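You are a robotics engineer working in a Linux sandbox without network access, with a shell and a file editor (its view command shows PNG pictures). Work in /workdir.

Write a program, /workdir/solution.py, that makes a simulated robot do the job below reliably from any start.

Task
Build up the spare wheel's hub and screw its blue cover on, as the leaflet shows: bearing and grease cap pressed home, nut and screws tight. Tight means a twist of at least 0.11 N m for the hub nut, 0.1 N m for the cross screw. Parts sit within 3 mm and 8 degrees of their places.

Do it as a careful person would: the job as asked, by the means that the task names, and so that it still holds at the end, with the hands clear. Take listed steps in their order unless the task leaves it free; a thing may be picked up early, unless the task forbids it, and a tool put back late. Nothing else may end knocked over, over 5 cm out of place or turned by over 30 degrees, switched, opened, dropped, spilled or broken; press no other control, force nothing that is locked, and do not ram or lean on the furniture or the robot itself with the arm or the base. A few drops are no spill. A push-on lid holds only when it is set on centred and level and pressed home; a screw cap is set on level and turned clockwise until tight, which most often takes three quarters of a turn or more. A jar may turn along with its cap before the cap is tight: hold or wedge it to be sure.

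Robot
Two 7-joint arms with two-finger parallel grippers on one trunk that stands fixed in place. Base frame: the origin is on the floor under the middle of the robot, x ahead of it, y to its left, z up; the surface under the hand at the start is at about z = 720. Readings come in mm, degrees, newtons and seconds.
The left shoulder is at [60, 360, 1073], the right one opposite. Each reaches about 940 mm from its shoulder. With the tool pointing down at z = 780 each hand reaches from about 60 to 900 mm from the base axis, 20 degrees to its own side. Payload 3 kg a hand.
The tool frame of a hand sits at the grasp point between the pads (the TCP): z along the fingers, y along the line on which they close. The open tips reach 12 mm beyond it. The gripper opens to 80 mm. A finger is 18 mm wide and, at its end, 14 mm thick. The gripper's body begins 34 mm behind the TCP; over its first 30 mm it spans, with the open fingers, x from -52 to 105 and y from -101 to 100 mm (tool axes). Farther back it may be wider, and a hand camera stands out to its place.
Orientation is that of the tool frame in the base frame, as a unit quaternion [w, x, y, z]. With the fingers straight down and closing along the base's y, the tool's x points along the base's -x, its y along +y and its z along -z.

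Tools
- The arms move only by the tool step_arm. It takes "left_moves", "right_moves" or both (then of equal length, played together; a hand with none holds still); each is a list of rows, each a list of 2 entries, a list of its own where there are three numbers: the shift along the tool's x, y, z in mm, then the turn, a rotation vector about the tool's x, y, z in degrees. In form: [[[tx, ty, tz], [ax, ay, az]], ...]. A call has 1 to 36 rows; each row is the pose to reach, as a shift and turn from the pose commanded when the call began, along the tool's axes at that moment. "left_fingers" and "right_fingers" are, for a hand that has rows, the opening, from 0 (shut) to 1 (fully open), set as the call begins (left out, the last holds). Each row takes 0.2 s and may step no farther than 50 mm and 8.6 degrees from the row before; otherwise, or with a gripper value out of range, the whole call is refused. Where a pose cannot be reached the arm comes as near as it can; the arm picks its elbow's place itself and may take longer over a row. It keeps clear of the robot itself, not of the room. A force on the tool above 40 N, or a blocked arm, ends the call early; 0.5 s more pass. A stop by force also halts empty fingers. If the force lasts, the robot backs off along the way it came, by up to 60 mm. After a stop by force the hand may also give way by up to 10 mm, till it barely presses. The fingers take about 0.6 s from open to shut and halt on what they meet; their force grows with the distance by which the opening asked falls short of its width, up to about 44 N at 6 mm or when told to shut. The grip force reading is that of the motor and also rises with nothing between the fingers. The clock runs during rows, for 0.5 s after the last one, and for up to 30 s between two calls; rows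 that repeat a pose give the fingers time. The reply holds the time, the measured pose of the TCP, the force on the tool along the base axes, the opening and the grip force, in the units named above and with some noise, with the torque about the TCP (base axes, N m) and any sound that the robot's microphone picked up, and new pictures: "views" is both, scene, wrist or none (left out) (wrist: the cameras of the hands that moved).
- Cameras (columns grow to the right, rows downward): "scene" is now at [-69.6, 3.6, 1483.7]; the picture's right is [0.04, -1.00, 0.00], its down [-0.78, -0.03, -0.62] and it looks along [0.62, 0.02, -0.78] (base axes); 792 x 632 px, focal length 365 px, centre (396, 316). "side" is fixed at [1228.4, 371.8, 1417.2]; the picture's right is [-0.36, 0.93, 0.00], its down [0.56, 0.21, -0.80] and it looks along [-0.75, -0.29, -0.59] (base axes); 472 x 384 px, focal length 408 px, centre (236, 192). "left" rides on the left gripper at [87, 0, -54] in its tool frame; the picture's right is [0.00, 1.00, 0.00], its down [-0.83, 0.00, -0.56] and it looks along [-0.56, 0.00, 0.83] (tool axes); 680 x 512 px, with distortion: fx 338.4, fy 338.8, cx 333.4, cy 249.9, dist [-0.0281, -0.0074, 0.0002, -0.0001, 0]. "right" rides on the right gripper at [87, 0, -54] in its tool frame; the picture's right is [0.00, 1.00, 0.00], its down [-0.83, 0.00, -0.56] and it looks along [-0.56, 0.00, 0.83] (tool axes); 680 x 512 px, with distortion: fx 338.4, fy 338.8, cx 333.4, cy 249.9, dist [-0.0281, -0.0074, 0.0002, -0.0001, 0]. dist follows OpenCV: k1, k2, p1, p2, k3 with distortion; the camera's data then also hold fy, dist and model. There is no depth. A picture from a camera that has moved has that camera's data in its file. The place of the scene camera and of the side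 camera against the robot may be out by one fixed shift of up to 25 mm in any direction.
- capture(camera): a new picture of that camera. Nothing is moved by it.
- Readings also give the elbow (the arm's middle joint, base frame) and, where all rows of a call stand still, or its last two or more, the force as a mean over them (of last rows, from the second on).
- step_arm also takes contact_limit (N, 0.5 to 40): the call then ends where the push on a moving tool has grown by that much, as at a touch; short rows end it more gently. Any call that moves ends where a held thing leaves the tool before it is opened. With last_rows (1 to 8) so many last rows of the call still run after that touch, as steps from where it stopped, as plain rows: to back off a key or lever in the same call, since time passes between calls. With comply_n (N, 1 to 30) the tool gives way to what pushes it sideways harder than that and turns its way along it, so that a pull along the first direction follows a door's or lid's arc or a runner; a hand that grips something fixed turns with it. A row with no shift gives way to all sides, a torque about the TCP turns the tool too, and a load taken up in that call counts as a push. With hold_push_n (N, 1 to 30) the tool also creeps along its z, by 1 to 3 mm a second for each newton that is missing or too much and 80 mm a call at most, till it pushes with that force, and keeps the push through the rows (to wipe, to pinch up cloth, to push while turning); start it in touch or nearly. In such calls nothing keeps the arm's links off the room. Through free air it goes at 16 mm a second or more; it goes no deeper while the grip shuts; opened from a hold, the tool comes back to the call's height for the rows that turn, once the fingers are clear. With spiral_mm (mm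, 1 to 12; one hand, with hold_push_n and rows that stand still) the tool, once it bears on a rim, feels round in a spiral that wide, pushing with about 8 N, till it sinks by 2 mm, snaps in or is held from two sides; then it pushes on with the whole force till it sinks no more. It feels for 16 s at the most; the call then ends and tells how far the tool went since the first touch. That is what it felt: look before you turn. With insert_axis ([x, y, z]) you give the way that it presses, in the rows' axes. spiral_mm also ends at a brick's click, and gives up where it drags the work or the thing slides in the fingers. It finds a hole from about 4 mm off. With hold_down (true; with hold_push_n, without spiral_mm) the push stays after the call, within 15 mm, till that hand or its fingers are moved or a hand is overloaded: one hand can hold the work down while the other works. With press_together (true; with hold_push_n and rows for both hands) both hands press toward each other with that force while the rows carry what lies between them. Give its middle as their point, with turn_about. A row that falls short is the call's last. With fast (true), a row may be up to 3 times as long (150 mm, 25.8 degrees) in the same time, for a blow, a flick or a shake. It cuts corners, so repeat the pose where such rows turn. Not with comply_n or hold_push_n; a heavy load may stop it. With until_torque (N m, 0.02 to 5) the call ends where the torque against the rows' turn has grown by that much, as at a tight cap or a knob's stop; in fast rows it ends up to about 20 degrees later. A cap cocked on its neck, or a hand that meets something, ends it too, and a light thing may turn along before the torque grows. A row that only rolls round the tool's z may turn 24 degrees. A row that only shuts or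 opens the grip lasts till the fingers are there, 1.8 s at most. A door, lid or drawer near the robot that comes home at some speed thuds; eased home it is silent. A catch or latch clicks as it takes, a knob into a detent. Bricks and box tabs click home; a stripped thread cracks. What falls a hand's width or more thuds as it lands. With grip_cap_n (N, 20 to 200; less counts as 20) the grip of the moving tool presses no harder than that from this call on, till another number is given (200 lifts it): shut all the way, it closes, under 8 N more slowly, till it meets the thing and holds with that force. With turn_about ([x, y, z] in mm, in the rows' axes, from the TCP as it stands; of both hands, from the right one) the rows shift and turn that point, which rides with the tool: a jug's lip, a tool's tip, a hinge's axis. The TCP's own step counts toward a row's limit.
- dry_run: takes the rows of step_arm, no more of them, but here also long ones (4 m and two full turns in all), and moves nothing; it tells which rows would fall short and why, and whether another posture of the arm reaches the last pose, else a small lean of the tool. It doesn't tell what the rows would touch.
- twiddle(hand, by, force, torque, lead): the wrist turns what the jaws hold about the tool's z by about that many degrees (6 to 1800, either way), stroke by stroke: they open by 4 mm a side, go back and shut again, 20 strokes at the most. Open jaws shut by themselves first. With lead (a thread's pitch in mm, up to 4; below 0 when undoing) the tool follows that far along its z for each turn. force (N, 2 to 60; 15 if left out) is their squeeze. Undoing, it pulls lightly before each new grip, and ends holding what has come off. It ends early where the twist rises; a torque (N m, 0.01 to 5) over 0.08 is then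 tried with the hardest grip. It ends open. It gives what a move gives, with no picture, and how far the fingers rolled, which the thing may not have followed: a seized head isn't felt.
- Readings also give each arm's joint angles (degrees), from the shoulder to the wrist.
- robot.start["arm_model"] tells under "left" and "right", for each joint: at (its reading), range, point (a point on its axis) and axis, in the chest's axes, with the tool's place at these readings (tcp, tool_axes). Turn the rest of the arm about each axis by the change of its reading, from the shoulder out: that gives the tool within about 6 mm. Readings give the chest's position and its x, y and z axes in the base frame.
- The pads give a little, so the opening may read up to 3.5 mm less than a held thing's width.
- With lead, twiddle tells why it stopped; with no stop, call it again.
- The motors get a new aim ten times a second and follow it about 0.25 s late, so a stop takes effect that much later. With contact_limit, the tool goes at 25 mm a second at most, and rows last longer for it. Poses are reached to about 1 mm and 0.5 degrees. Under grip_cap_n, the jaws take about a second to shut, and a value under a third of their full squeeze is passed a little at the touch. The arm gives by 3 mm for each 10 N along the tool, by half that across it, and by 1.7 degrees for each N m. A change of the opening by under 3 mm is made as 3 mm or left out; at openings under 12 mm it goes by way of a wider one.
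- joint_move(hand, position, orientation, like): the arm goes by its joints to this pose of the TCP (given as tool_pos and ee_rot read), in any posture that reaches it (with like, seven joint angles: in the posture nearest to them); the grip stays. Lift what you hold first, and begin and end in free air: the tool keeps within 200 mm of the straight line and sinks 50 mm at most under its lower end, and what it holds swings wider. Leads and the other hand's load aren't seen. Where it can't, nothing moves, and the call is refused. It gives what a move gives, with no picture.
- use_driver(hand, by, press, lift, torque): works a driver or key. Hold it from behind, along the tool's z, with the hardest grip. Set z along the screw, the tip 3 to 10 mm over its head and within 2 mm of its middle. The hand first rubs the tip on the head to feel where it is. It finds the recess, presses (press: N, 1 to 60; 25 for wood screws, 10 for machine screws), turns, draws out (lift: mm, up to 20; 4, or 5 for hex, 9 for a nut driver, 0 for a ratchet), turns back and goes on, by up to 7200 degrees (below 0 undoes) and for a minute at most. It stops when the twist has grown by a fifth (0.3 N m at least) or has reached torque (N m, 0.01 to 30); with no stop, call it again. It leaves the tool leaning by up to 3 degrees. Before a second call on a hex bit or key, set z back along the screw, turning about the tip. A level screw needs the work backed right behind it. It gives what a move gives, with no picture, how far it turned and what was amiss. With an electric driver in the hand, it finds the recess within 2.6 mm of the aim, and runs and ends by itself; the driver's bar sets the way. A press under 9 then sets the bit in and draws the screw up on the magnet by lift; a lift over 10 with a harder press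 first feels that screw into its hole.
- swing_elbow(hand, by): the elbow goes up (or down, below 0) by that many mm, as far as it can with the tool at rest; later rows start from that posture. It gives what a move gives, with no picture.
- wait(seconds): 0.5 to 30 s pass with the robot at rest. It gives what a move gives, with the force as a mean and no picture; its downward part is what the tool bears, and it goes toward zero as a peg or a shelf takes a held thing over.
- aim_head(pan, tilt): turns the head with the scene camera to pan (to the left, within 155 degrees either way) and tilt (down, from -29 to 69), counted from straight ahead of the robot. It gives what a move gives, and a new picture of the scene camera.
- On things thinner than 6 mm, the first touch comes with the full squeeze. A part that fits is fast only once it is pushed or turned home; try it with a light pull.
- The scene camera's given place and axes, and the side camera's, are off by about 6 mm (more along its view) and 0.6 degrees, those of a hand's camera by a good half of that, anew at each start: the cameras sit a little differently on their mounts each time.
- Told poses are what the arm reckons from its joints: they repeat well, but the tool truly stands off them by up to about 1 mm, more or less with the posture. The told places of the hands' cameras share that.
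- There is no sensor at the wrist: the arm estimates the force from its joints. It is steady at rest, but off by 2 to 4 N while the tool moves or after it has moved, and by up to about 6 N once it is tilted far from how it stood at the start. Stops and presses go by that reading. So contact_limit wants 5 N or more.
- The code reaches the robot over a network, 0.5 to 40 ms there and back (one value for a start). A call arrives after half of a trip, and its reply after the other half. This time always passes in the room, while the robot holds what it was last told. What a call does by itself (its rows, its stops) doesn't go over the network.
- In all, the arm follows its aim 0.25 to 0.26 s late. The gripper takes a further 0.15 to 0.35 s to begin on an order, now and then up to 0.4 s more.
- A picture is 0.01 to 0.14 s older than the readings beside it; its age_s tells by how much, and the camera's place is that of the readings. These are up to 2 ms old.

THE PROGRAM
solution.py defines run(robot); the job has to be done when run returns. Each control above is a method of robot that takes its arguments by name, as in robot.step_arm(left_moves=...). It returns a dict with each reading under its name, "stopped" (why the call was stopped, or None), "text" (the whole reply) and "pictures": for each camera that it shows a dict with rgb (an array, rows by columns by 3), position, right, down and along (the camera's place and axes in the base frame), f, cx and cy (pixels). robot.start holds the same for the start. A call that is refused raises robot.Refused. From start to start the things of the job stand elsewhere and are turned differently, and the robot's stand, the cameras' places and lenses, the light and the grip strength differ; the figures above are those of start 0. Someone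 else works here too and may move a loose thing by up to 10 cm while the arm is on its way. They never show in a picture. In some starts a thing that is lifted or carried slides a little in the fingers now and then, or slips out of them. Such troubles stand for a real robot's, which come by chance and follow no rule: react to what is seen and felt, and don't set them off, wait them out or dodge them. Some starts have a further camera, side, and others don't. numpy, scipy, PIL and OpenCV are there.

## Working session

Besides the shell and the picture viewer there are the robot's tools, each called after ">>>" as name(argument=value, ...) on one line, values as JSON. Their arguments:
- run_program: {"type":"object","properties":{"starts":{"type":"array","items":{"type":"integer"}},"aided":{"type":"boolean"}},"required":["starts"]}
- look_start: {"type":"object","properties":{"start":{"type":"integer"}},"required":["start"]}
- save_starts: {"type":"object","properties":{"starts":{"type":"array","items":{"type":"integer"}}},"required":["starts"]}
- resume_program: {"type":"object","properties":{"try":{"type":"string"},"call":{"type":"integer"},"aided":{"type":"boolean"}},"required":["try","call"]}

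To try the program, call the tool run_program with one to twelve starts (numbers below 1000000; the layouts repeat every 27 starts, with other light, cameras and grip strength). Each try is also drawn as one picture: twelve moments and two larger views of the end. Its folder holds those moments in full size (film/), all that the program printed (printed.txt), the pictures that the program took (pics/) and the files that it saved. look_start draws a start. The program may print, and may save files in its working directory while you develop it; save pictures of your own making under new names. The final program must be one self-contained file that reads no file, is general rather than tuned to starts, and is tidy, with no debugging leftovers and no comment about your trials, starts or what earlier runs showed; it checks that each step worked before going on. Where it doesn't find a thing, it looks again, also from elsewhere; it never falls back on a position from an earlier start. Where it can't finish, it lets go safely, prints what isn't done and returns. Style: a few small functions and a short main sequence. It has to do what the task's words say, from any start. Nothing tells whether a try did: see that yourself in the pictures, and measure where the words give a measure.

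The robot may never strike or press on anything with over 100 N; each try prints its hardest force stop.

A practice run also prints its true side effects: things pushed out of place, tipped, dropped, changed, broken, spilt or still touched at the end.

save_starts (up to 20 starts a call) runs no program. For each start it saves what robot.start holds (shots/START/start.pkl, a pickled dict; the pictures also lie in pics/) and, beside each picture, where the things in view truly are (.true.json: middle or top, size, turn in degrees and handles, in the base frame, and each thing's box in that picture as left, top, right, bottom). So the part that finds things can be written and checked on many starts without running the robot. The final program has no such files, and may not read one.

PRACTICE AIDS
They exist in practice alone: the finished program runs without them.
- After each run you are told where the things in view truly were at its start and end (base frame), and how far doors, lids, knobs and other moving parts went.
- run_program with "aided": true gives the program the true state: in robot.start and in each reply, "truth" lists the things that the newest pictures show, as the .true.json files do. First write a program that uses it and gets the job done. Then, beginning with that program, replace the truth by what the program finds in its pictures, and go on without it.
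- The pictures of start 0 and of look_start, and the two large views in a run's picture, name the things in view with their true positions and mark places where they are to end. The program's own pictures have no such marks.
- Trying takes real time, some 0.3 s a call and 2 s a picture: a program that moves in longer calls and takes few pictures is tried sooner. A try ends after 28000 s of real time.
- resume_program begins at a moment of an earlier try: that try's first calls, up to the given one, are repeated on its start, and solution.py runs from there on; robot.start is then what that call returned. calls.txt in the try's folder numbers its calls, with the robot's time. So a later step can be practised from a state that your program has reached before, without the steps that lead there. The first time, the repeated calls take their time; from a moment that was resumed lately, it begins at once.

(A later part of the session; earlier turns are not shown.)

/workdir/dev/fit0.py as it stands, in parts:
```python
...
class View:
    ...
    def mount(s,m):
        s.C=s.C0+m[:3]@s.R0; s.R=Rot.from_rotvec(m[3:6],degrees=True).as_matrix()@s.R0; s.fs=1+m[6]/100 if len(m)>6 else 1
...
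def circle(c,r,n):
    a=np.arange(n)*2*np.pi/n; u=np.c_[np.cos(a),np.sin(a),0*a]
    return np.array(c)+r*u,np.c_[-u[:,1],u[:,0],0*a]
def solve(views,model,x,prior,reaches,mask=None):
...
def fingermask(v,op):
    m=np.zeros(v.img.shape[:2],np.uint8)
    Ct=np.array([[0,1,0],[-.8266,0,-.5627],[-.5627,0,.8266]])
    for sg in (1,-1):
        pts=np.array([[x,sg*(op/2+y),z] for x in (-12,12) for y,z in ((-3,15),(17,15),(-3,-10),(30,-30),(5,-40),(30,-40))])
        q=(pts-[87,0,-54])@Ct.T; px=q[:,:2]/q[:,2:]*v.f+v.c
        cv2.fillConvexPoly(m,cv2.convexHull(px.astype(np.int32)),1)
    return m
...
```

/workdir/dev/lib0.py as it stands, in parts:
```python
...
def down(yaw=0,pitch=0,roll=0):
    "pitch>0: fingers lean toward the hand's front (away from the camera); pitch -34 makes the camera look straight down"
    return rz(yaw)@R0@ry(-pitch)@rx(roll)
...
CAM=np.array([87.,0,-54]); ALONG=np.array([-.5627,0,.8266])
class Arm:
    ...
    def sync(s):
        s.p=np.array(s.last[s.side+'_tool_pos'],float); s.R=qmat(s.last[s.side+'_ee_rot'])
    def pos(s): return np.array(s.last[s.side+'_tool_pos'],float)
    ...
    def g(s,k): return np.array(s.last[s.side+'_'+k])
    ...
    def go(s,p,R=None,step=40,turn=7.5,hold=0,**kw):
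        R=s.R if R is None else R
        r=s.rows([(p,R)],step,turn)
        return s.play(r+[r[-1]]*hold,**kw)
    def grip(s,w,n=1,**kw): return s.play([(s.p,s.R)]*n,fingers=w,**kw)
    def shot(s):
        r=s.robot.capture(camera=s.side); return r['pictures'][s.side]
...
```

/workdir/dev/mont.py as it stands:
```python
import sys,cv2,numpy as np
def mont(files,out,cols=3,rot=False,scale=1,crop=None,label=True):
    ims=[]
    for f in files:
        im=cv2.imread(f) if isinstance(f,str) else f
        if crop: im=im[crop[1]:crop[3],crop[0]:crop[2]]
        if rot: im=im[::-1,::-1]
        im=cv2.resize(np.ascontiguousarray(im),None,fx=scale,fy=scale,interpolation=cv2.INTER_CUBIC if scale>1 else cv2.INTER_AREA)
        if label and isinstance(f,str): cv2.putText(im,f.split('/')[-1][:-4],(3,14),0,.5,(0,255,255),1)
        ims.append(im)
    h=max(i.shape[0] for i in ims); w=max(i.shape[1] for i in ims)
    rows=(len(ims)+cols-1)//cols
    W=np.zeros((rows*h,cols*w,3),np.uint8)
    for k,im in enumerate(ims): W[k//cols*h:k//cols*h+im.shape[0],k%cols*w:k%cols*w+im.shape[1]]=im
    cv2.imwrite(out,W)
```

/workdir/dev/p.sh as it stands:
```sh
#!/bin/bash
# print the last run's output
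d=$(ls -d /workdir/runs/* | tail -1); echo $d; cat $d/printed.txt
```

View /workdir/v/a.png

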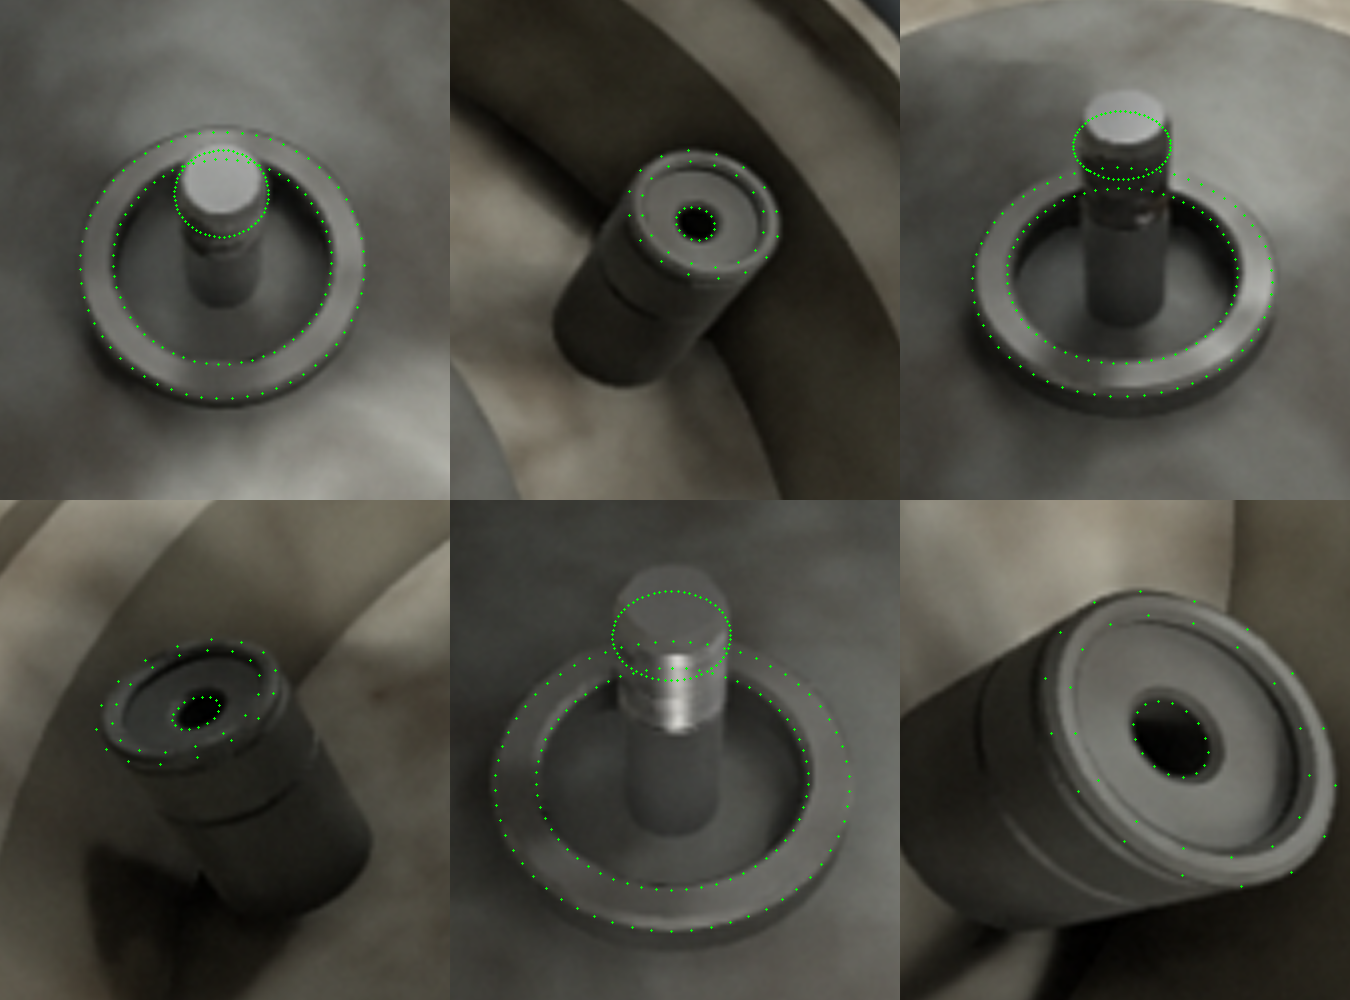

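```bash
cd /workdir
cat > dev/x1.py <<'E'
def things(r):
    t=r['truth']; return t if isinstance(t,list) else t['things']
def calibrate(L,w):
    V=[];M=[]
    for d,Q in ((270,down(0,-25)),(200,down(-70,-15)),(200,down(-140,0)),(190,down(30,-10))):
        L.go(w+[0,0,12]-Q@(CAM+ALONG*d),Q,step=48,turn=8.4,fingers=0); v=View(L.shot()); V.append(v); M.append(fingermask(v,0))
    def mask(v,i,e):
        e=e.round().astype(int); return 1-M[i][e[:,1].clip(0,511),e[:,0].clip(0,679)]
    def cat(L): return np.concatenate([l[0] for l in L]),np.concatenate([l[1] for l in L])
    def model(x,i):
        V[i].mount(x[:6]); c=x[6:9]
        return cat([circle(c,75.8,120),circle(c+[0,0,31],123.8,120),circle(c+[0,0,44.7],138.9,120)])
    x=np.r_[np.zeros(6),w]; prior=np.r_[3,3,3,.4,.4,.4,5,5,3]
    x,r,W=solve(V,model,x,prior,[12,12,8],lambda v,i,e:mask(v,i,e)*(np.arange(len(e))<120))
    x,r,W=solve(V,model,x,prior,[5,3,2,2],mask); print('cal',x)
    return x[:6],x[6:9]
def st(A,tag): print(tag,'t',A.last['time_s'],'pos',A.pos(),'err',(A.pos()-A.p).round(1),'F',A.g('force'),'M',A.g('moment'),'op',A.g('opening'),A.g('grip_force'),'|',' '.join(l for l in A.last['text'].split('\n') if ':' not in l[:22] or l.startswith(('sound','stop','heard')))[:330].split('left joints allow')[0])
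def tell(A,names):
    r=A.robot.capture(camera=A.side)
    print('   truth',[(t['name'],t['centre'],t['tilt'],t['yaw']) for t in things(r) if t['name'] in names])
def pick(A,c,top,Q,width,depth,**kw):
    p=np.array([c[0],c[1],top-depth])-Q[:,2]*12
    A.go([A.p[0],A.p[1],max(A.p[2],890)],step=48)
    A.go([p[0],p[1],890],Q,step=48,turn=8.4,fingers=width+12)
    A.go(p+[0,0,15],step=40); A.go(p,step=8,hold=1)
    A.grip(0,1,**kw); st(A,'gripped'); A.go([p[0],p[1],890],step=40); st(A,'lifted')
def touch(A,dz,limit=6,step=2):
    A.go(A.p+[0,0,-dz],step=step,contact_limit=limit)
E
cat > dev/e5.py <<'E'
def run(robot):
    L=Arm(robot,'left'); R=Arm(robot,'right')
    T={}
    for t in things(robot.start): T.setdefault(t['name'],[]).append(np.array(t['centre']))
    w=T['blue cover'][0]+[-15,365,0]; w[2]=778
    R.go([420,-360,1080],down(),step=48)
    m,w=calibrate(L,w)
    for name,h,width,depth,Q in (('ball bearing',10,32,5,down(60)),('spacer',10,20,6,down(0)),('dust seal',7,34,5,down(0)),('axle washer',2,24,3,down(0)),('hub nut',10,19,7,down(30))):
        c=T[name][0]; print('=====',name)
        pick(L,c,c[2]+h/2,Q,width,depth,grip_cap_n=20 if name=='dust seal' else 200)
        L.go([w[0],w[1],890],down(0),step=48,turn=8.4)
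        z=lambda bottom: bottom+h-depth+12
        L.go([w[0],w[1],z(w[2]+43)],hold=1); tell(L,[name])
        touch(L,45); st(L,'touch'); print('   bottom at z0+',L.pos()[2]-z(w[2]))
        if name=='hub nut':
            tell(L,[name])
            L.last=robot.twiddle(hand='left',by=1800,force=15,torque=.15,lead=1.5); L.sync(); print(L.last['text'])
            L.go(L.p+[0,0,40],fingers=40); tell(L,[name]); break
        L.grip(width+8,3); L.go(L.p+[0,0,25]); tell(L,[name])
        if name=='ball bearing':
            L.grip(16,3); touch(L,40); st(L,'touch')
            L.grip(16,8,hold_push_n=15); st(L,'press15'); L.grip(16,8,hold_push_n=30); st(L,'press30'); print(L.last['text']); L.sync()
            L.go(L.p+[0,0,40],fingers=50); tell(L,[name])
E
cat dev/lib0.py dev/fit0.py dev/x1.py dev/e5.py > solution.py
```

```text
(no output)
```

>>> run_program(starts=[7], aided=true)

```text
start 7: the program ran to its end; ended at 180 s after 81 calls; force stops 1, the hardest at 40 N; side effects: none; picture: runs/009_start7/film.png
truly, at the start (base frame, mm): spacer middle [601.0, 540.0, 737.0], turned -175.0 degrees; dust seal middle [652.0, 560.0, 735.0], turned -30.0 degrees; axle washer middle [562.0, 495.0, 743.0], turned -90.0 degrees; rubber bush middle [491.0, 645.0, 737.0], turned 145.0 degrees; rubber bush middle [460.0, 591.0, 737.0], turned -167.0 degrees; rubber bush middle [487.0, 536.0, 737.0], turned -90.0 degrees; rubber bush middle [605.0, 492.0, 737.0], turned -37.0 degrees; blue cover middle [452.0, -150.0, 772.0], turned -90.0 degrees; ball bearing middle [666.0, 471.0, 737.0], turned 89.0 degrees; hub nut middle [562.0, 555.0, 737.0], turned -90.0 degrees; grease cap middle [589.0, 654.0, 751.0], turned 146.0 degrees; cross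 screw middle [394.0, 619.0, 736.0], turned 20.0 degrees; cross screw middle [394.0, 589.0, 736.0], turned -82.0 degrees; cross screw middle [432.0, 536.0, 743.0], turned -90.0 degrees; cross screw middle [432.0, 489.0, 743.0], turned -90.0 degrees; spare wheel middle [437.0, 215.0, 779.0], turned -90.0 degrees
truly, at the end (base frame, mm): spacer middle [437.0, 215.0, 798.0], turned -173.0 degrees; dust seal middle [437.0, 215.0, 797.0], turned -32.0 degrees; axle washer middle [437.0, 215.0, 805.0], turned -90.0 degrees; rubber bush middle [491.0, 645.0, 737.0], turned 145.0 degrees; rubber bush middle [460.0, 591.0, 737.0], turned -167.0 degrees; rubber bush middle [487.0, 536.0, 737.0], turned -90.0 degrees; rubber bush middle [605.0, 492.0, 737.0], turned -37.0 degrees; blue cover middle [452.0, -150.0, 772.0], turned -90.0 degrees; ball bearing middle [437.0, 215.0, 788.0], turned 33.0 degrees; hub nut middle [437.0, 215.0, 815.0], turned 171.0 degrees; grease cap middle [589.0, 654.0, 751.0], turned 146.0 degrees; spare wheel middle [437.0, 215.0, 779.0], turned -90.0 degrees; wheel board middle [432.0, 195.0, 738.0], turned -90.0 degrees; old engine middle [586.0, -606.0, 852.0], turned -90.0 degrees; cross screwdriver middle [337.0, 540.0, 747.0], turned 90.0 degrees; leaflet middle [810.0, 249.0, 853.0], turned -92.0 degrees
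], 0, -30.0)]
STOP stopped in row 16 (left hand): the force on the tool changed by as much as was asked; the commanded pose now l
touch t 80.6 pos [437.1 214.4 807.4] err [0. 0. 0.] F [ 0.  -0.1 -0.3] M [0.05 0.11 0.13] op 32.5 21.0 | 
   bottom at z0+ 15.717025821491802
   truth [('dust seal', [437.0, 215.0, 797.0], 0, -32.0)]
===== axle washer
gripped t 90.9 pos [562.9 495.1 754.3] err [0.9 0.1 1.3] F [-1.1  4.2  1.9] M [-0.36 -0.04  0.05] op 22.6 51.7 | 
lifted t 92.2 pos [562.1 494.  890.4] err [ 0.1 -1.   0.4] F [-1.2  2.   0.2] M [-0.27 -0.02  0.03] op 22.6 52.0 | 
   truth [('axle washer', [436.0, 215.0, 821.0], 0, -90.0)]
STOP stopped in row 11 (left hand): the force on the tool changed by as much as was asked; the commanded pose now l
touch t 98.0 pos [437.2 214.4 815.7] err [0. 0. 0.] F [-1.6  2.   1.9] M [-0.26  0.02  0.05] op 22.6 51.8 | 
   bottom at z0+ 27.01702582149187
   truth [('axle washer', [437.0, 215.0, 805.0], 0, -90.0)]
===== hub nut
gripped t 107.2 pos [562.8 554.7 746.3] err [ 0.8 -0.3 -0.7] F [-1.3  1.5  0.1] M [-0.3  -0.04  0.01] op 20.8 52.0 | 
lifted t 109.3 pos [563.  555.6 888.3] err [ 1.   0.6 -1.7] F [-0.2 -0.9  0.4] M [ 0.   -0.03 -0.02] op 20.8 51.6 | 
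   truth [('hub nut', [437.0, 216.0, 826.0], 0, -120.0)]
STOP stopped in row 5 (left hand): the force on the tool changed by as much as was asked; the commanded pose now li
touch t 114.8 pos [437.5 214.6 829.6] err [0. 0. 0.] F [-1.   0.3  0.3] M [-0.12 -0.02  0.02] op 20.8 52.1 | 
   bottom at z0+ 36.91702582149185
   truth [('hub nut', [437.0, 215.0, 820.0], 0, -120.0)]
time_s: 178.7
left_tool_pos: [437.2, 214.6, 826.4]
left_ee_rot: [0.004, 0.817, -0.576, -0.001]
left_force: [-1.4, -0.8, -1.0]
left_mean force: [-1.42, -0.67, -0.97]
left_moment: [0.04, -0.08, 0.13]
left_opening: 34.1
left_grip_force: 0.1
left_joint angles: [-33.8, 12.7, 48.9, 153.8, -27.6, 20.1, -209.8]
left_elbow: [195.9, 376.0, 1368.9]
right_tool_pos: [421.3, -359.1, 1079.9]
right_ee_rot: [0.001, 0.0, 1.0, 0.0]
right_force: [-1.5, 0.6, 0.7]
right_mean force: [-1.51, 0.6, 0.67]
right_moment: [-0.21, 0.0, 0.14]
right_opening: 80.0
right_grip_force: 0.0
right_joint angles: [14.3, -34.9, -12.9, 149.9, -8.1, 64.5, 7.2]
right_elbow: [-47.0, -405.8, 1377.9]
chest position: [-0.1, -0.1, 1072.9]
chest axes: [[1.0, 0.0, 0.0], [0.0, 1.0, 0.0], [0.0, 0.0, 1.0]]
head pan, tilt: [11.0, 52.8]
stops so far: 1, the hardest at 40 N
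fingers rolled: 1150.0
strokes: 7
   truth [('hub nut', [437.0, 215.0, 815.0], 0, 171.0)]
```

```bash
cd /workdir; dev/p.sh | grep -v "^right_\|^chest\|^head\|elbow\|^STOP" | cut -c1-330
```

```text
/workdir/runs/009_start7
cal [ -0.38   2.86  -1.24   0.26  -0.14   0.18 437.44 214.54 777.68]
===== ball bearing
gripped t 23.8 pos [666.1 470.8 749.9] err [ 0.1 -0.2  0.9] F [-0.2  0.9  1.1] M [-0.07 -0.04  0.14] op 29.6 51.4 | 
lifted t 25.1 pos [665.4 471.1 891.1] err [-0.6  0.1  1.1] F [ 0.8  0.7 -0.5] M [-0.13  0.09  0.14] op 29.6 51.7 | 
   truth [('ball bearing', [438.0, 215.0, 825.0], 0, 29.0)]
touch t 29.5 pos [437.8 214.5 835.9] err [0. 0. 0.] F [0.7 0.3 0. ] M [-0.16  0.11  0.09] op 29.6 51.8 | 
   bottom at z0+ 41.2170258214918
   truth [('ball bearing', [437.0, 215.0, 790.0], 0, 33.0)]
touch t 37.7 pos [437.8 214.3 820.9] err [ 0.  -0.2  0. ] F [-1.3 -0.2  0.8] M [-0.05  0.02  0.02] op 15.7 0.1 | 
press15 t 39.2 pos [438.1 214.3 805.2] err [0. 0. 0.] F [-1.5  0.3  1. ] M [-0.13  0.1   0.09] op 15.7 0.0 | 
press30 t 41.4 pos [438.1 214.2 805.2] err [ 0.  -0.1  0. ] F [-9.2  3.8 29.8] M [-0.09  0.3   0.07] op 15.7 0.7 | 
time_s: 41.4
left_tool_pos: [438.1, 214.2, 805.2]
left_ee_rot: [0.001, -0.001, 1.0, 0.0]
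left_force: [-9.2, 3.8, 29.8]
left_mean force: [-8.73, 3.37, 27.35]
left_moment: [-0.09, 0.3, 0.07]
left_opening: 15.7
left_grip_force: 0.7
left_joint angles: [1.0, 12.6, 16.8, 154.0, -14.7, 14.4, 31.8]
left joints allow a turn about the tool's z of: [280.0, -140.0]
stops so far: 1, the hardest at 40 N
   truth [('ball bearing', [437.0, 215.0, 788.0], 0, 33.0)]
===== spacer
gripped t 50.8 pos [602.8 540.7 744.1] err [ 1.8  0.7 -3.9] F [-3.5  0.  14. ] M [-0.07  0.02  0.1 ] op 18.7 51.4 | 
lifted t 52.1 pos [600.8 540.2 879.1] err [ -0.2   0.2 -10.9] F [-1.5  1.2 -1. ] M [-0.14 -0.04  0.  ] op 18.7 52.2 | 
   truth [('spacer', [436.0, 215.0, 820.0], 2, -173.0)]
touch t 59.2 pos [437.8 214.9 814. ] err [0. 0. 0.] F [0.4 0.2 0.6] M [-0.12  0.03  0.02] op 18.9 51.9 | 
   bottom at z0+ 20.317025821491825
   truth [('spacer', [437.0, 215.0, 798.0], 0, -173.0)]
===== dust seal
gripped t 71.2 pos [652.3 559.5 745.9] err [ 0.3 -0.5  0.4] F [-0.4  0.4 -0.8] M [-0.1  -0.01 -0.06] op 17.9 17.0 | 
lifted t 72.5 pos [652.7 559.8 890.3] err [ 0.7 -0.2  0.3] F [ 0.1 -0.3 -1. ] M [-0.07  0.07  0.06] op 17.9 16.6 | 
   truth [('dust seal', [437.0, 215.0, 824.0], 0, -30.0)]
touch t 80.6 pos [437.1 214.4 807.4] err [0. 0. 0.] F [ 0.  -0.1 -0.3] M [0.05 0.11 0.13] op 32.5 21.0 | 
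   bottom at z0+ 15.717025821491802
   truth [('dust seal', [437.0, 215.0, 797.0], 0, -32.0)]
===== axle washer
gripped t 90.9 pos [562.9 495.1 754.3] err [0.9 0.1 1.3] F [-1.1  4.2  1.9] M [-0.36 -0.04  0.05] op 22.6 51.7 | 
lifted t 92.2 pos [562.1 494.  890.4] err [ 0.1 -1.   0.4] F [-1.2  2.   0.2] M [-0.27 -0.02  0.03] op 22.6 52.0 | 
   truth [('axle washer', [436.0, 215.0, 821.0], 0, -90.0)]
touch t 98.0 pos [437.2 214.4 815.7] err [0. 0. 0.] F [-1.6  2.   1.9] M [-0.26  0.02  0.05] op 22.6 51.8 | 
   bottom at z0+ 27.01702582149187
   truth [('axle washer', [437.0, 215.0, 805.0], 0, -90.0)]
===== hub nut
gripped t 107.2 pos [562.8 554.7 746.3] err [ 0.8 -0.3 -0.7] F [-1.3  1.5  0.1] M [-0.3  -0.04  0.01] op 20.8 52.0 | 
lifted t 109.3 pos [563.  555.6 888.3] err [ 1.   0.6 -1.7] F [-0.2 -0.9  0.4] M [ 0.   -0.03 -0.02] op 20.8 51.6 | 
   truth [('hub nut', [437.0, 216.0, 826.0], 0, -120.0)]
touch t 114.8 pos [437.5 214.6 829.6] err [0. 0. 0.] F [-1.   0.3  0.3] M [-0.12 -0.02  0.02] op 20.8 52.1 | 
   bottom at z0+ 36.91702582149185
   truth [('hub nut', [437.0, 215.0, 820.0], 0, -120.0)]
time_s: 178.7
left_tool_pos: [437.2, 214.6, 826.4]
left_ee_rot: [0.004, 0.817, -0.576, -0.001]
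left_force: [-1.4, -0.8, -1.0]
left_mean force: [-1.42, -0.67, -0.97]
left_moment: [0.04, -0.08, 0.13]
left_opening: 34.1
left_grip_force: 0.1
left_joint angles: [-33.8, 12.7, 48.9, 153.8, -27.6, 20.1, -209.8]
stops so far: 1, the hardest at 40 N
fingers rolled: 1150.0
strokes: 7
   truth [('hub nut', [437.0, 215.0, 815.0], 0, 171.0)]
```

```bash
cd /workdir && ls dev runs && cat dev/lib0.py
```

```text
dev:
cal.pkl
cam.py
e1.py
e2.py
e3.py
e4.py
e5.py
fit0.py
lib0.py
mont.py
p.sh
w1.py
w2.py
x1.py

runs:
003_start0
004_start0
005_start0
007_start0
008_start1
008_start20
008_start22
008_start4
008_start6
009_start7
import numpy as np, cv2, json, pickle, os
np.set_printoptions(suppress=True,precision=2,linewidth=200)
from scipy.spatial.transform import Rotation as Rot
R0=np.diag([-1.,1.,-1.])
def rz(a): return Rot.from_euler('z',a,degrees=True).as_matrix()
def ry(a): return Rot.from_euler('y',a,degrees=True).as_matrix()
def rx(a): return Rot.from_euler('x',a,degrees=True).as_matrix()
def down(yaw=0,pitch=0,roll=0):
    "pitch>0: fingers lean toward the hand's front (away from the camera); pitch -34 makes the camera look straight down"
    return rz(yaw)@R0@ry(-pitch)@rx(roll)
def qmat(q): return Rot.from_quat([q[1],q[2],q[3],q[0]]).as_matrix()
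def matq(R):
    q=Rot.from_matrix(R).as_quat(); return [float(q[3]),float(q[0]),float(q[1]),float(q[2])]
CAM=np.array([87.,0,-54]); ALONG=np.array([-.5627,0,.8266])
class Arm:
    def __init__(s,robot,side):
        s.robot=robot; s.side=side; s.last=robot.start; s.sync()
    def sync(s):
        s.p=np.array(s.last[s.side+'_tool_pos'],float); s.R=qmat(s.last[s.side+'_ee_rot'])
    def pos(s): return np.array(s.last[s.side+'_tool_pos'],float)
    def rot(s): return qmat(s.last[s.side+'_ee_rot'])
    def g(s,k): return np.array(s.last[s.side+'_'+k])
    def rows(s,way,step=40,turn=7.5):
        out=[]; p,R=s.p,s.R
        for q,Q in way:
            q=np.array(q,float); rv=Rot.from_matrix(R.T@Q).as_rotvec()
            n=int(max(1,np.ceil(np.linalg.norm(q-p)/step),np.ceil(np.degrees(np.linalg.norm(rv))/turn)))
            for i in range(1,n+1): out.append((p+(q-p)*i/n,R@Rot.from_rotvec(rv*i/n).as_matrix()))
            p,R=q,Q
        return out
    def play(s,poses,fingers=None,**kw):
        while poses:
            part,poses=poses[:36],poses[36:]
            rows=[[(s.R.T@(p-s.p)).tolist(),Rot.from_matrix(s.R.T@R).as_rotvec(degrees=True).tolist()] for p,R in part]
            a={s.side+'_moves':rows,**kw}
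            if fingers is not None: a[s.side+'_fingers']=float(np.clip(fingers/80,0,1))
            s.last=s.robot.step_arm(**a)
            s.p,s.R=part[-1]
            if s.last['stopped']:
                print("STOP",s.last["stopped"][:110]); s.sync(); break
        return s.last
    def go(s,p,R=None,step=40,turn=7.5,hold=0,**kw):
        R=s.R if R is None else R
        r=s.rows([(p,R)],step,turn)
        return s.play(r+[r[-1]]*hold,**kw)
    def grip(s,w,n=1,**kw): return s.play([(s.p,s.R)]*n,fingers=w,**kw)
    def shot(s):
        r=s.robot.capture(camera=s.side); return r['pictures'][s.side]
    def view(s,target,dist,R,**kw):
        s.go(np.array(target)-R@(CAM+ALONG*dist),R,**kw); return s.shot()
    def state(s,tag=''):
        e=Rot.from_matrix(s.rot()@s.R.T).as_rotvec(degrees=True)
        print(tag,'t',s.last['time_s'],'pos',s.pos(),'err',(s.pos()-s.p).round(1),e.round(1),'F',s.g('force'),'M',s.g('moment'),'op',s.g('opening'),s.g('grip_force'),'J',s.g('joint angles'))
```

```bash
cd /workdir && cat dev/fit0.py dev/x1.py dev/e5.py dev/p.sh dev/mont.py
```

```text
import numpy as np, cv2, pickle, glob
from scipy.spatial.transform import Rotation as Rot
np.set_printoptions(suppress=True,precision=2,linewidth=200)
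class View:
    def __init__(s,pic):
        s.pic=pic
        s.rgb=pic['rgb']; s.img=cv2.GaussianBlur(np.log(pic['rgb'].astype(np.float32)+12),(0,0),.7)
        s.f=np.array([pic['f'],pic.get('fy',pic['f'])]); s.c=np.array([pic['cx'],pic['cy']]); s.k=np.array(pic.get('dist',np.zeros(5)),float)
        s.R0=Rot.from_matrix(np.array([pic['right'],pic['down'],pic['along']])).as_matrix(); s.C0=np.array(pic['position'],float); s.mount(np.zeros(6))
    def mount(s,m):
        s.C=s.C0+m[:3]@s.R0; s.R=Rot.from_rotvec(m[3:6],degrees=True).as_matrix()@s.R0; s.fs=1+m[6]/100 if len(m)>6 else 1
    def project(s,P):
        q=(P-s.C)@s.R.T; u=q[...,:2]/q[...,2:]; r2=(u*u).sum(-1,keepdims=True); k=s.k
        x,y=u[...,:1],u[...,1:]
        t=np.concatenate([2*k[2]*x*y+k[3]*(r2+2*x*x),k[2]*(r2+2*y*y)+2*k[3]*x*y],-1)
        return (u*(1+r2*(k[0]+r2*(k[1]+r2*k[4])))+t)*s.f*s.fs+s.c
    def sample(s,px):
        px=px.astype(np.float32); return cv2.remap(s.img,px[...,0],px[...,1],cv2.INTER_LINEAR,borderMode=cv2.BORDER_REPLICATE)
    def edges(s,P,T,reach):
        p=s.project(P); t=s.project(P+.1*T)-p; t/=np.linalg.norm(t,axis=1,keepdims=True); n=t[:,::-1]*[1,-1]
        o=np.arange(-reach-1,reach+1.01,.5)
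        prof=sum(s.sample(p[:,None]+n[:,None]*o[:,None]+t[:,None]*a) for a in (-1.2,0,1.2))/3
        g=np.linalg.norm(prof[:,2:]-prof[:,:-2],axis=2); o=o[1:-1]
        pk=(g[:,1:-1]>=g[:,2:])&(g[:,1:-1]>=g[:,:-2])
        i=(np.sqrt(g[:,1:-1])*pk*np.exp(-.5*(o[1:-1]/reach)**2)).argmax(1)+1; j=np.arange(len(p))
        a,b,c=g[j,i-1],g[j,i],g[j,i+1]
        d=o[i]+.25*np.clip((a-c)/(a-2*b+c-1e-9),-2,2)
        w=np.clip(b/.15,0,1)*pk[j,i-1]*(p>4).all(1)*(p<np.array(s.img.shape[1::-1])-5).all(1)
        return p+n*d[:,None],n,w
def circle(c,r,n):
    a=np.arange(n)*2*np.pi/n; u=np.c_[np.cos(a),np.sin(a),0*a]
    return np.array(c)+r*u,np.c_[-u[:,1],u[:,0],0*a]
def solve(views,model,x,prior,reaches,mask=None):
    "model(x,i)->P,T and sets the view's mount"
    x0=x.copy()
    for reach in reaches:
        tg=[]
        for i,v in enumerate(views):
            P,T=model(x,i); e,n,w=v.edges(P,T,reach)
            if mask: w=w*mask(v,i,e)
            tg.append((e,n,w))
        def res(x): return np.concatenate([((v.project(model(x,i)[0])-e)*n).sum(1) for i,(v,(e,n,w)) in enumerate(zip(views,tg))])
        W=np.concatenate([t[2] for t in tg]); r=res(x)
        J=np.stack([(res(x+d)-r)/1e-3 for d in np.eye(len(x))*1e-3],1); dx=np.zeros(len(x))
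        for _ in range(6):
            w=W/(1+((r+J@dx)/(.2*reach))**2)
            dx=np.linalg.solve(J.T@(J*w[:,None])+np.diag(1/prior**2),-J.T@(w*r)-(x-x0)/prior**2)
        x=x+dx
    r=res(x); return x,r,W
def fingermask(v,op):
    m=np.zeros(v.img.shape[:2],np.uint8)
    Ct=np.array([[0,1,0],[-.8266,0,-.5627],[-.5627,0,.8266]])
    for sg in (1,-1):
        pts=np.array([[x,sg*(op/2+y),z] for x in (-12,12) for y,z in ((-3,15),(17,15),(-3,-10),(30,-30),(5,-40),(30,-40))])
        q=(pts-[87,0,-54])@Ct.T; px=q[:,:2]/q[:,2:]*v.f+v.c
        cv2.fillConvexPoly(m,cv2.convexHull(px.astype(np.int32)),1)
    return m
def draw(v,P,s=2,col=(0,255,0),im=None):
    if im is None: im=cv2.resize(v.rgb[:,:,::-1],None,fx=s,fy=s,interpolation=cv2.INTER_CUBIC)
    for p in v.project(P): cv2.circle(im,tuple(((p+.5)*s-.5).round().astype(int)),0 if s<3 else 1,col,-1)
    return im
def things(r):
    t=r['truth']; return t if isinstance(t,list) else t['things']
def calibrate(L,w):
    V=[];M=[]
    for d,Q in ((270,down(0,-25)),(200,down(-70,-15)),(200,down(-140,0)),(190,down(30,-10))):
        L.go(w+[0,0,12]-Q@(CAM+ALONG*d),Q,step=48,turn=8.4,fingers=0); v=View(L.shot()); V.append(v); M.append(fingermask(v,0))
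    def mask(v,i,e):
        e=e.round().astype(int); return 1-M[i][e[:,1].clip(0,511),e[:,0].clip(0,679)]
    def cat(L): return np.concatenate([l[0] for l in L]),np.concatenate([l[1] for l in L])
    def model(x,i):
        V[i].mount(x[:6]); c=x[6:9]
        return cat([circle(c,75.8,120),circle(c+[0,0,31],123.8,120),circle(c+[0,0,44.7],138.9,120)])
    x=np.r_[np.zeros(6),w]; prior=np.r_[3,3,3,.4,.4,.4,5,5,3]
    x,r,W=solve(V,model,x,prior,[12,12,8],lambda v,i,e:mask(v,i,e)*(np.arange(len(e))<120))
    x,r,W=solve(V,model,x,prior,[5,3,2,2],mask); print('cal',x)
    return x[:6],x[6:9]
def st(A,tag): print(tag,'t',A.last['time_s'],'pos',A.pos(),'err',(A.pos()-A.p).round(1),'F',A.g('force'),'M',A.g('moment'),'op',A.g('opening'),A.g('grip_force'),'|',' '.join(l for l in A.last['text'].split('\n') if ':' not in l[:22] or l.startswith(('sound','stop','heard')))[:330].split('left joints allow')[0])
def tell(A,names):
    r=A.robot.capture(camera=A.side)
    print('   truth',[(t['name'],t['centre'],t['tilt'],t['yaw']) for t in things(r) if t['name'] in names])
def pick(A,c,top,Q,width,depth,**kw):
    p=np.array([c[0],c[1],top-depth])-Q[:,2]*12
    A.go([A.p[0],A.p[1],max(A.p[2],890)],step=48)
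    A.go([p[0],p[1],890],Q,step=48,turn=8.4,fingers=width+12)
    A.go(p+[0,0,15],step=40); A.go(p,step=8,hold=1)
    A.grip(0,1,**kw); st(A,'gripped'); A.go([p[0],p[1],890],step=40); st(A,'lifted')
def touch(A,dz,limit=6,step=2):
    A.go(A.p+[0,0,-dz],step=step,contact_limit=limit)
def run(robot):
    L=Arm(robot,'left'); R=Arm(robot,'right')
    T={}
    for t in things(robot.start): T.setdefault(t['name'],[]).append(np.array(t['centre']))
    w=T['blue cover'][0]+[-15,365,0]; w[2]=778
    R.go([420,-360,1080],down(),step=48)
    m,w=calibrate(L,w)
    for name,h,width,depth,Q in (('ball bearing',10,32,5,down(60)),('spacer',10,20,6,down(0)),('dust seal',7,34,5,down(0)),('axle washer',2,24,3,down(0)),('hub nut',10,19,7,down(30))):
        c=T[name][0]; print('=====',name)
        pick(L,c,c[2]+h/2,Q,width,depth,grip_cap_n=20 if name=='dust seal' else 200)
        L.go([w[0],w[1],890],down(0),step=48,turn=8.4)
        z=lambda bottom: bottom+h-depth+12
        L.go([w[0],w[1],z(w[2]+43)],hold=1); tell(L,[name])
        touch(L,45); st(L,'touch'); print('   bottom at z0+',L.pos()[2]-z(w[2]))
        if name=='hub nut':
            tell(L,[name])
            L.last=robot.twiddle(hand='left',by=1800,force=15,torque=.15,lead=1.5); L.sync(); print(L.last['text'])
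            L.go(L.p+[0,0,40],fingers=40); tell(L,[name]); break
        L.grip(width+8,3); L.go(L.p+[0,0,25]); tell(L,[name])
        if name=='ball bearing':
            L.grip(16,3); touch(L,40); st(L,'touch')
            L.grip(16,8,hold_push_n=15); st(L,'press15'); L.grip(16,8,hold_push_n=30); st(L,'press30'); print(L.last['text']); L.sync()
            L.go(L.p+[0,0,40],fingers=50); tell(L,[name])
#!/bin/bash
# print the last run's output
d=$(ls -d /workdir/runs/* | tail -1); echo $d; cat $d/printed.txt
import sys,cv2,numpy as np
def mont(files,out,cols=3,rot=False,scale=1,crop=None,label=True):
    ims=[]
    for f in files:
        im=cv2.imread(f) if isinstance(f,str) else f
        if crop: im=im[crop[1]:crop[3],crop[0]:crop[2]]
        if rot: im=im[::-1,::-1]
        im=cv2.resize(np.ascontiguousarray(im),None,fx=scale,fy=scale,interpolation=cv2.INTER_CUBIC if scale>1 else cv2.INTER_AREA)
        if label and isinstance(f,str): cv2.putText(im,f.split('/')[-1][:-4],(3,14),0,.5,(0,255,255),1)
        ims.append(im)
    h=max(i.shape[0] for i in ims); w=max(i.shape[1] for i in ims)
    rows=(len(ims)+cols-1)//cols
    W=np.zeros((rows*h,cols*w,3),np.uint8)
    for k,im in enumerate(ims): W[k//cols*h:k//cols*h+im.shape[0],k%cols*w:k%cols*w+im.shape[1]]=im
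    cv2.imwrite(out,W)
```

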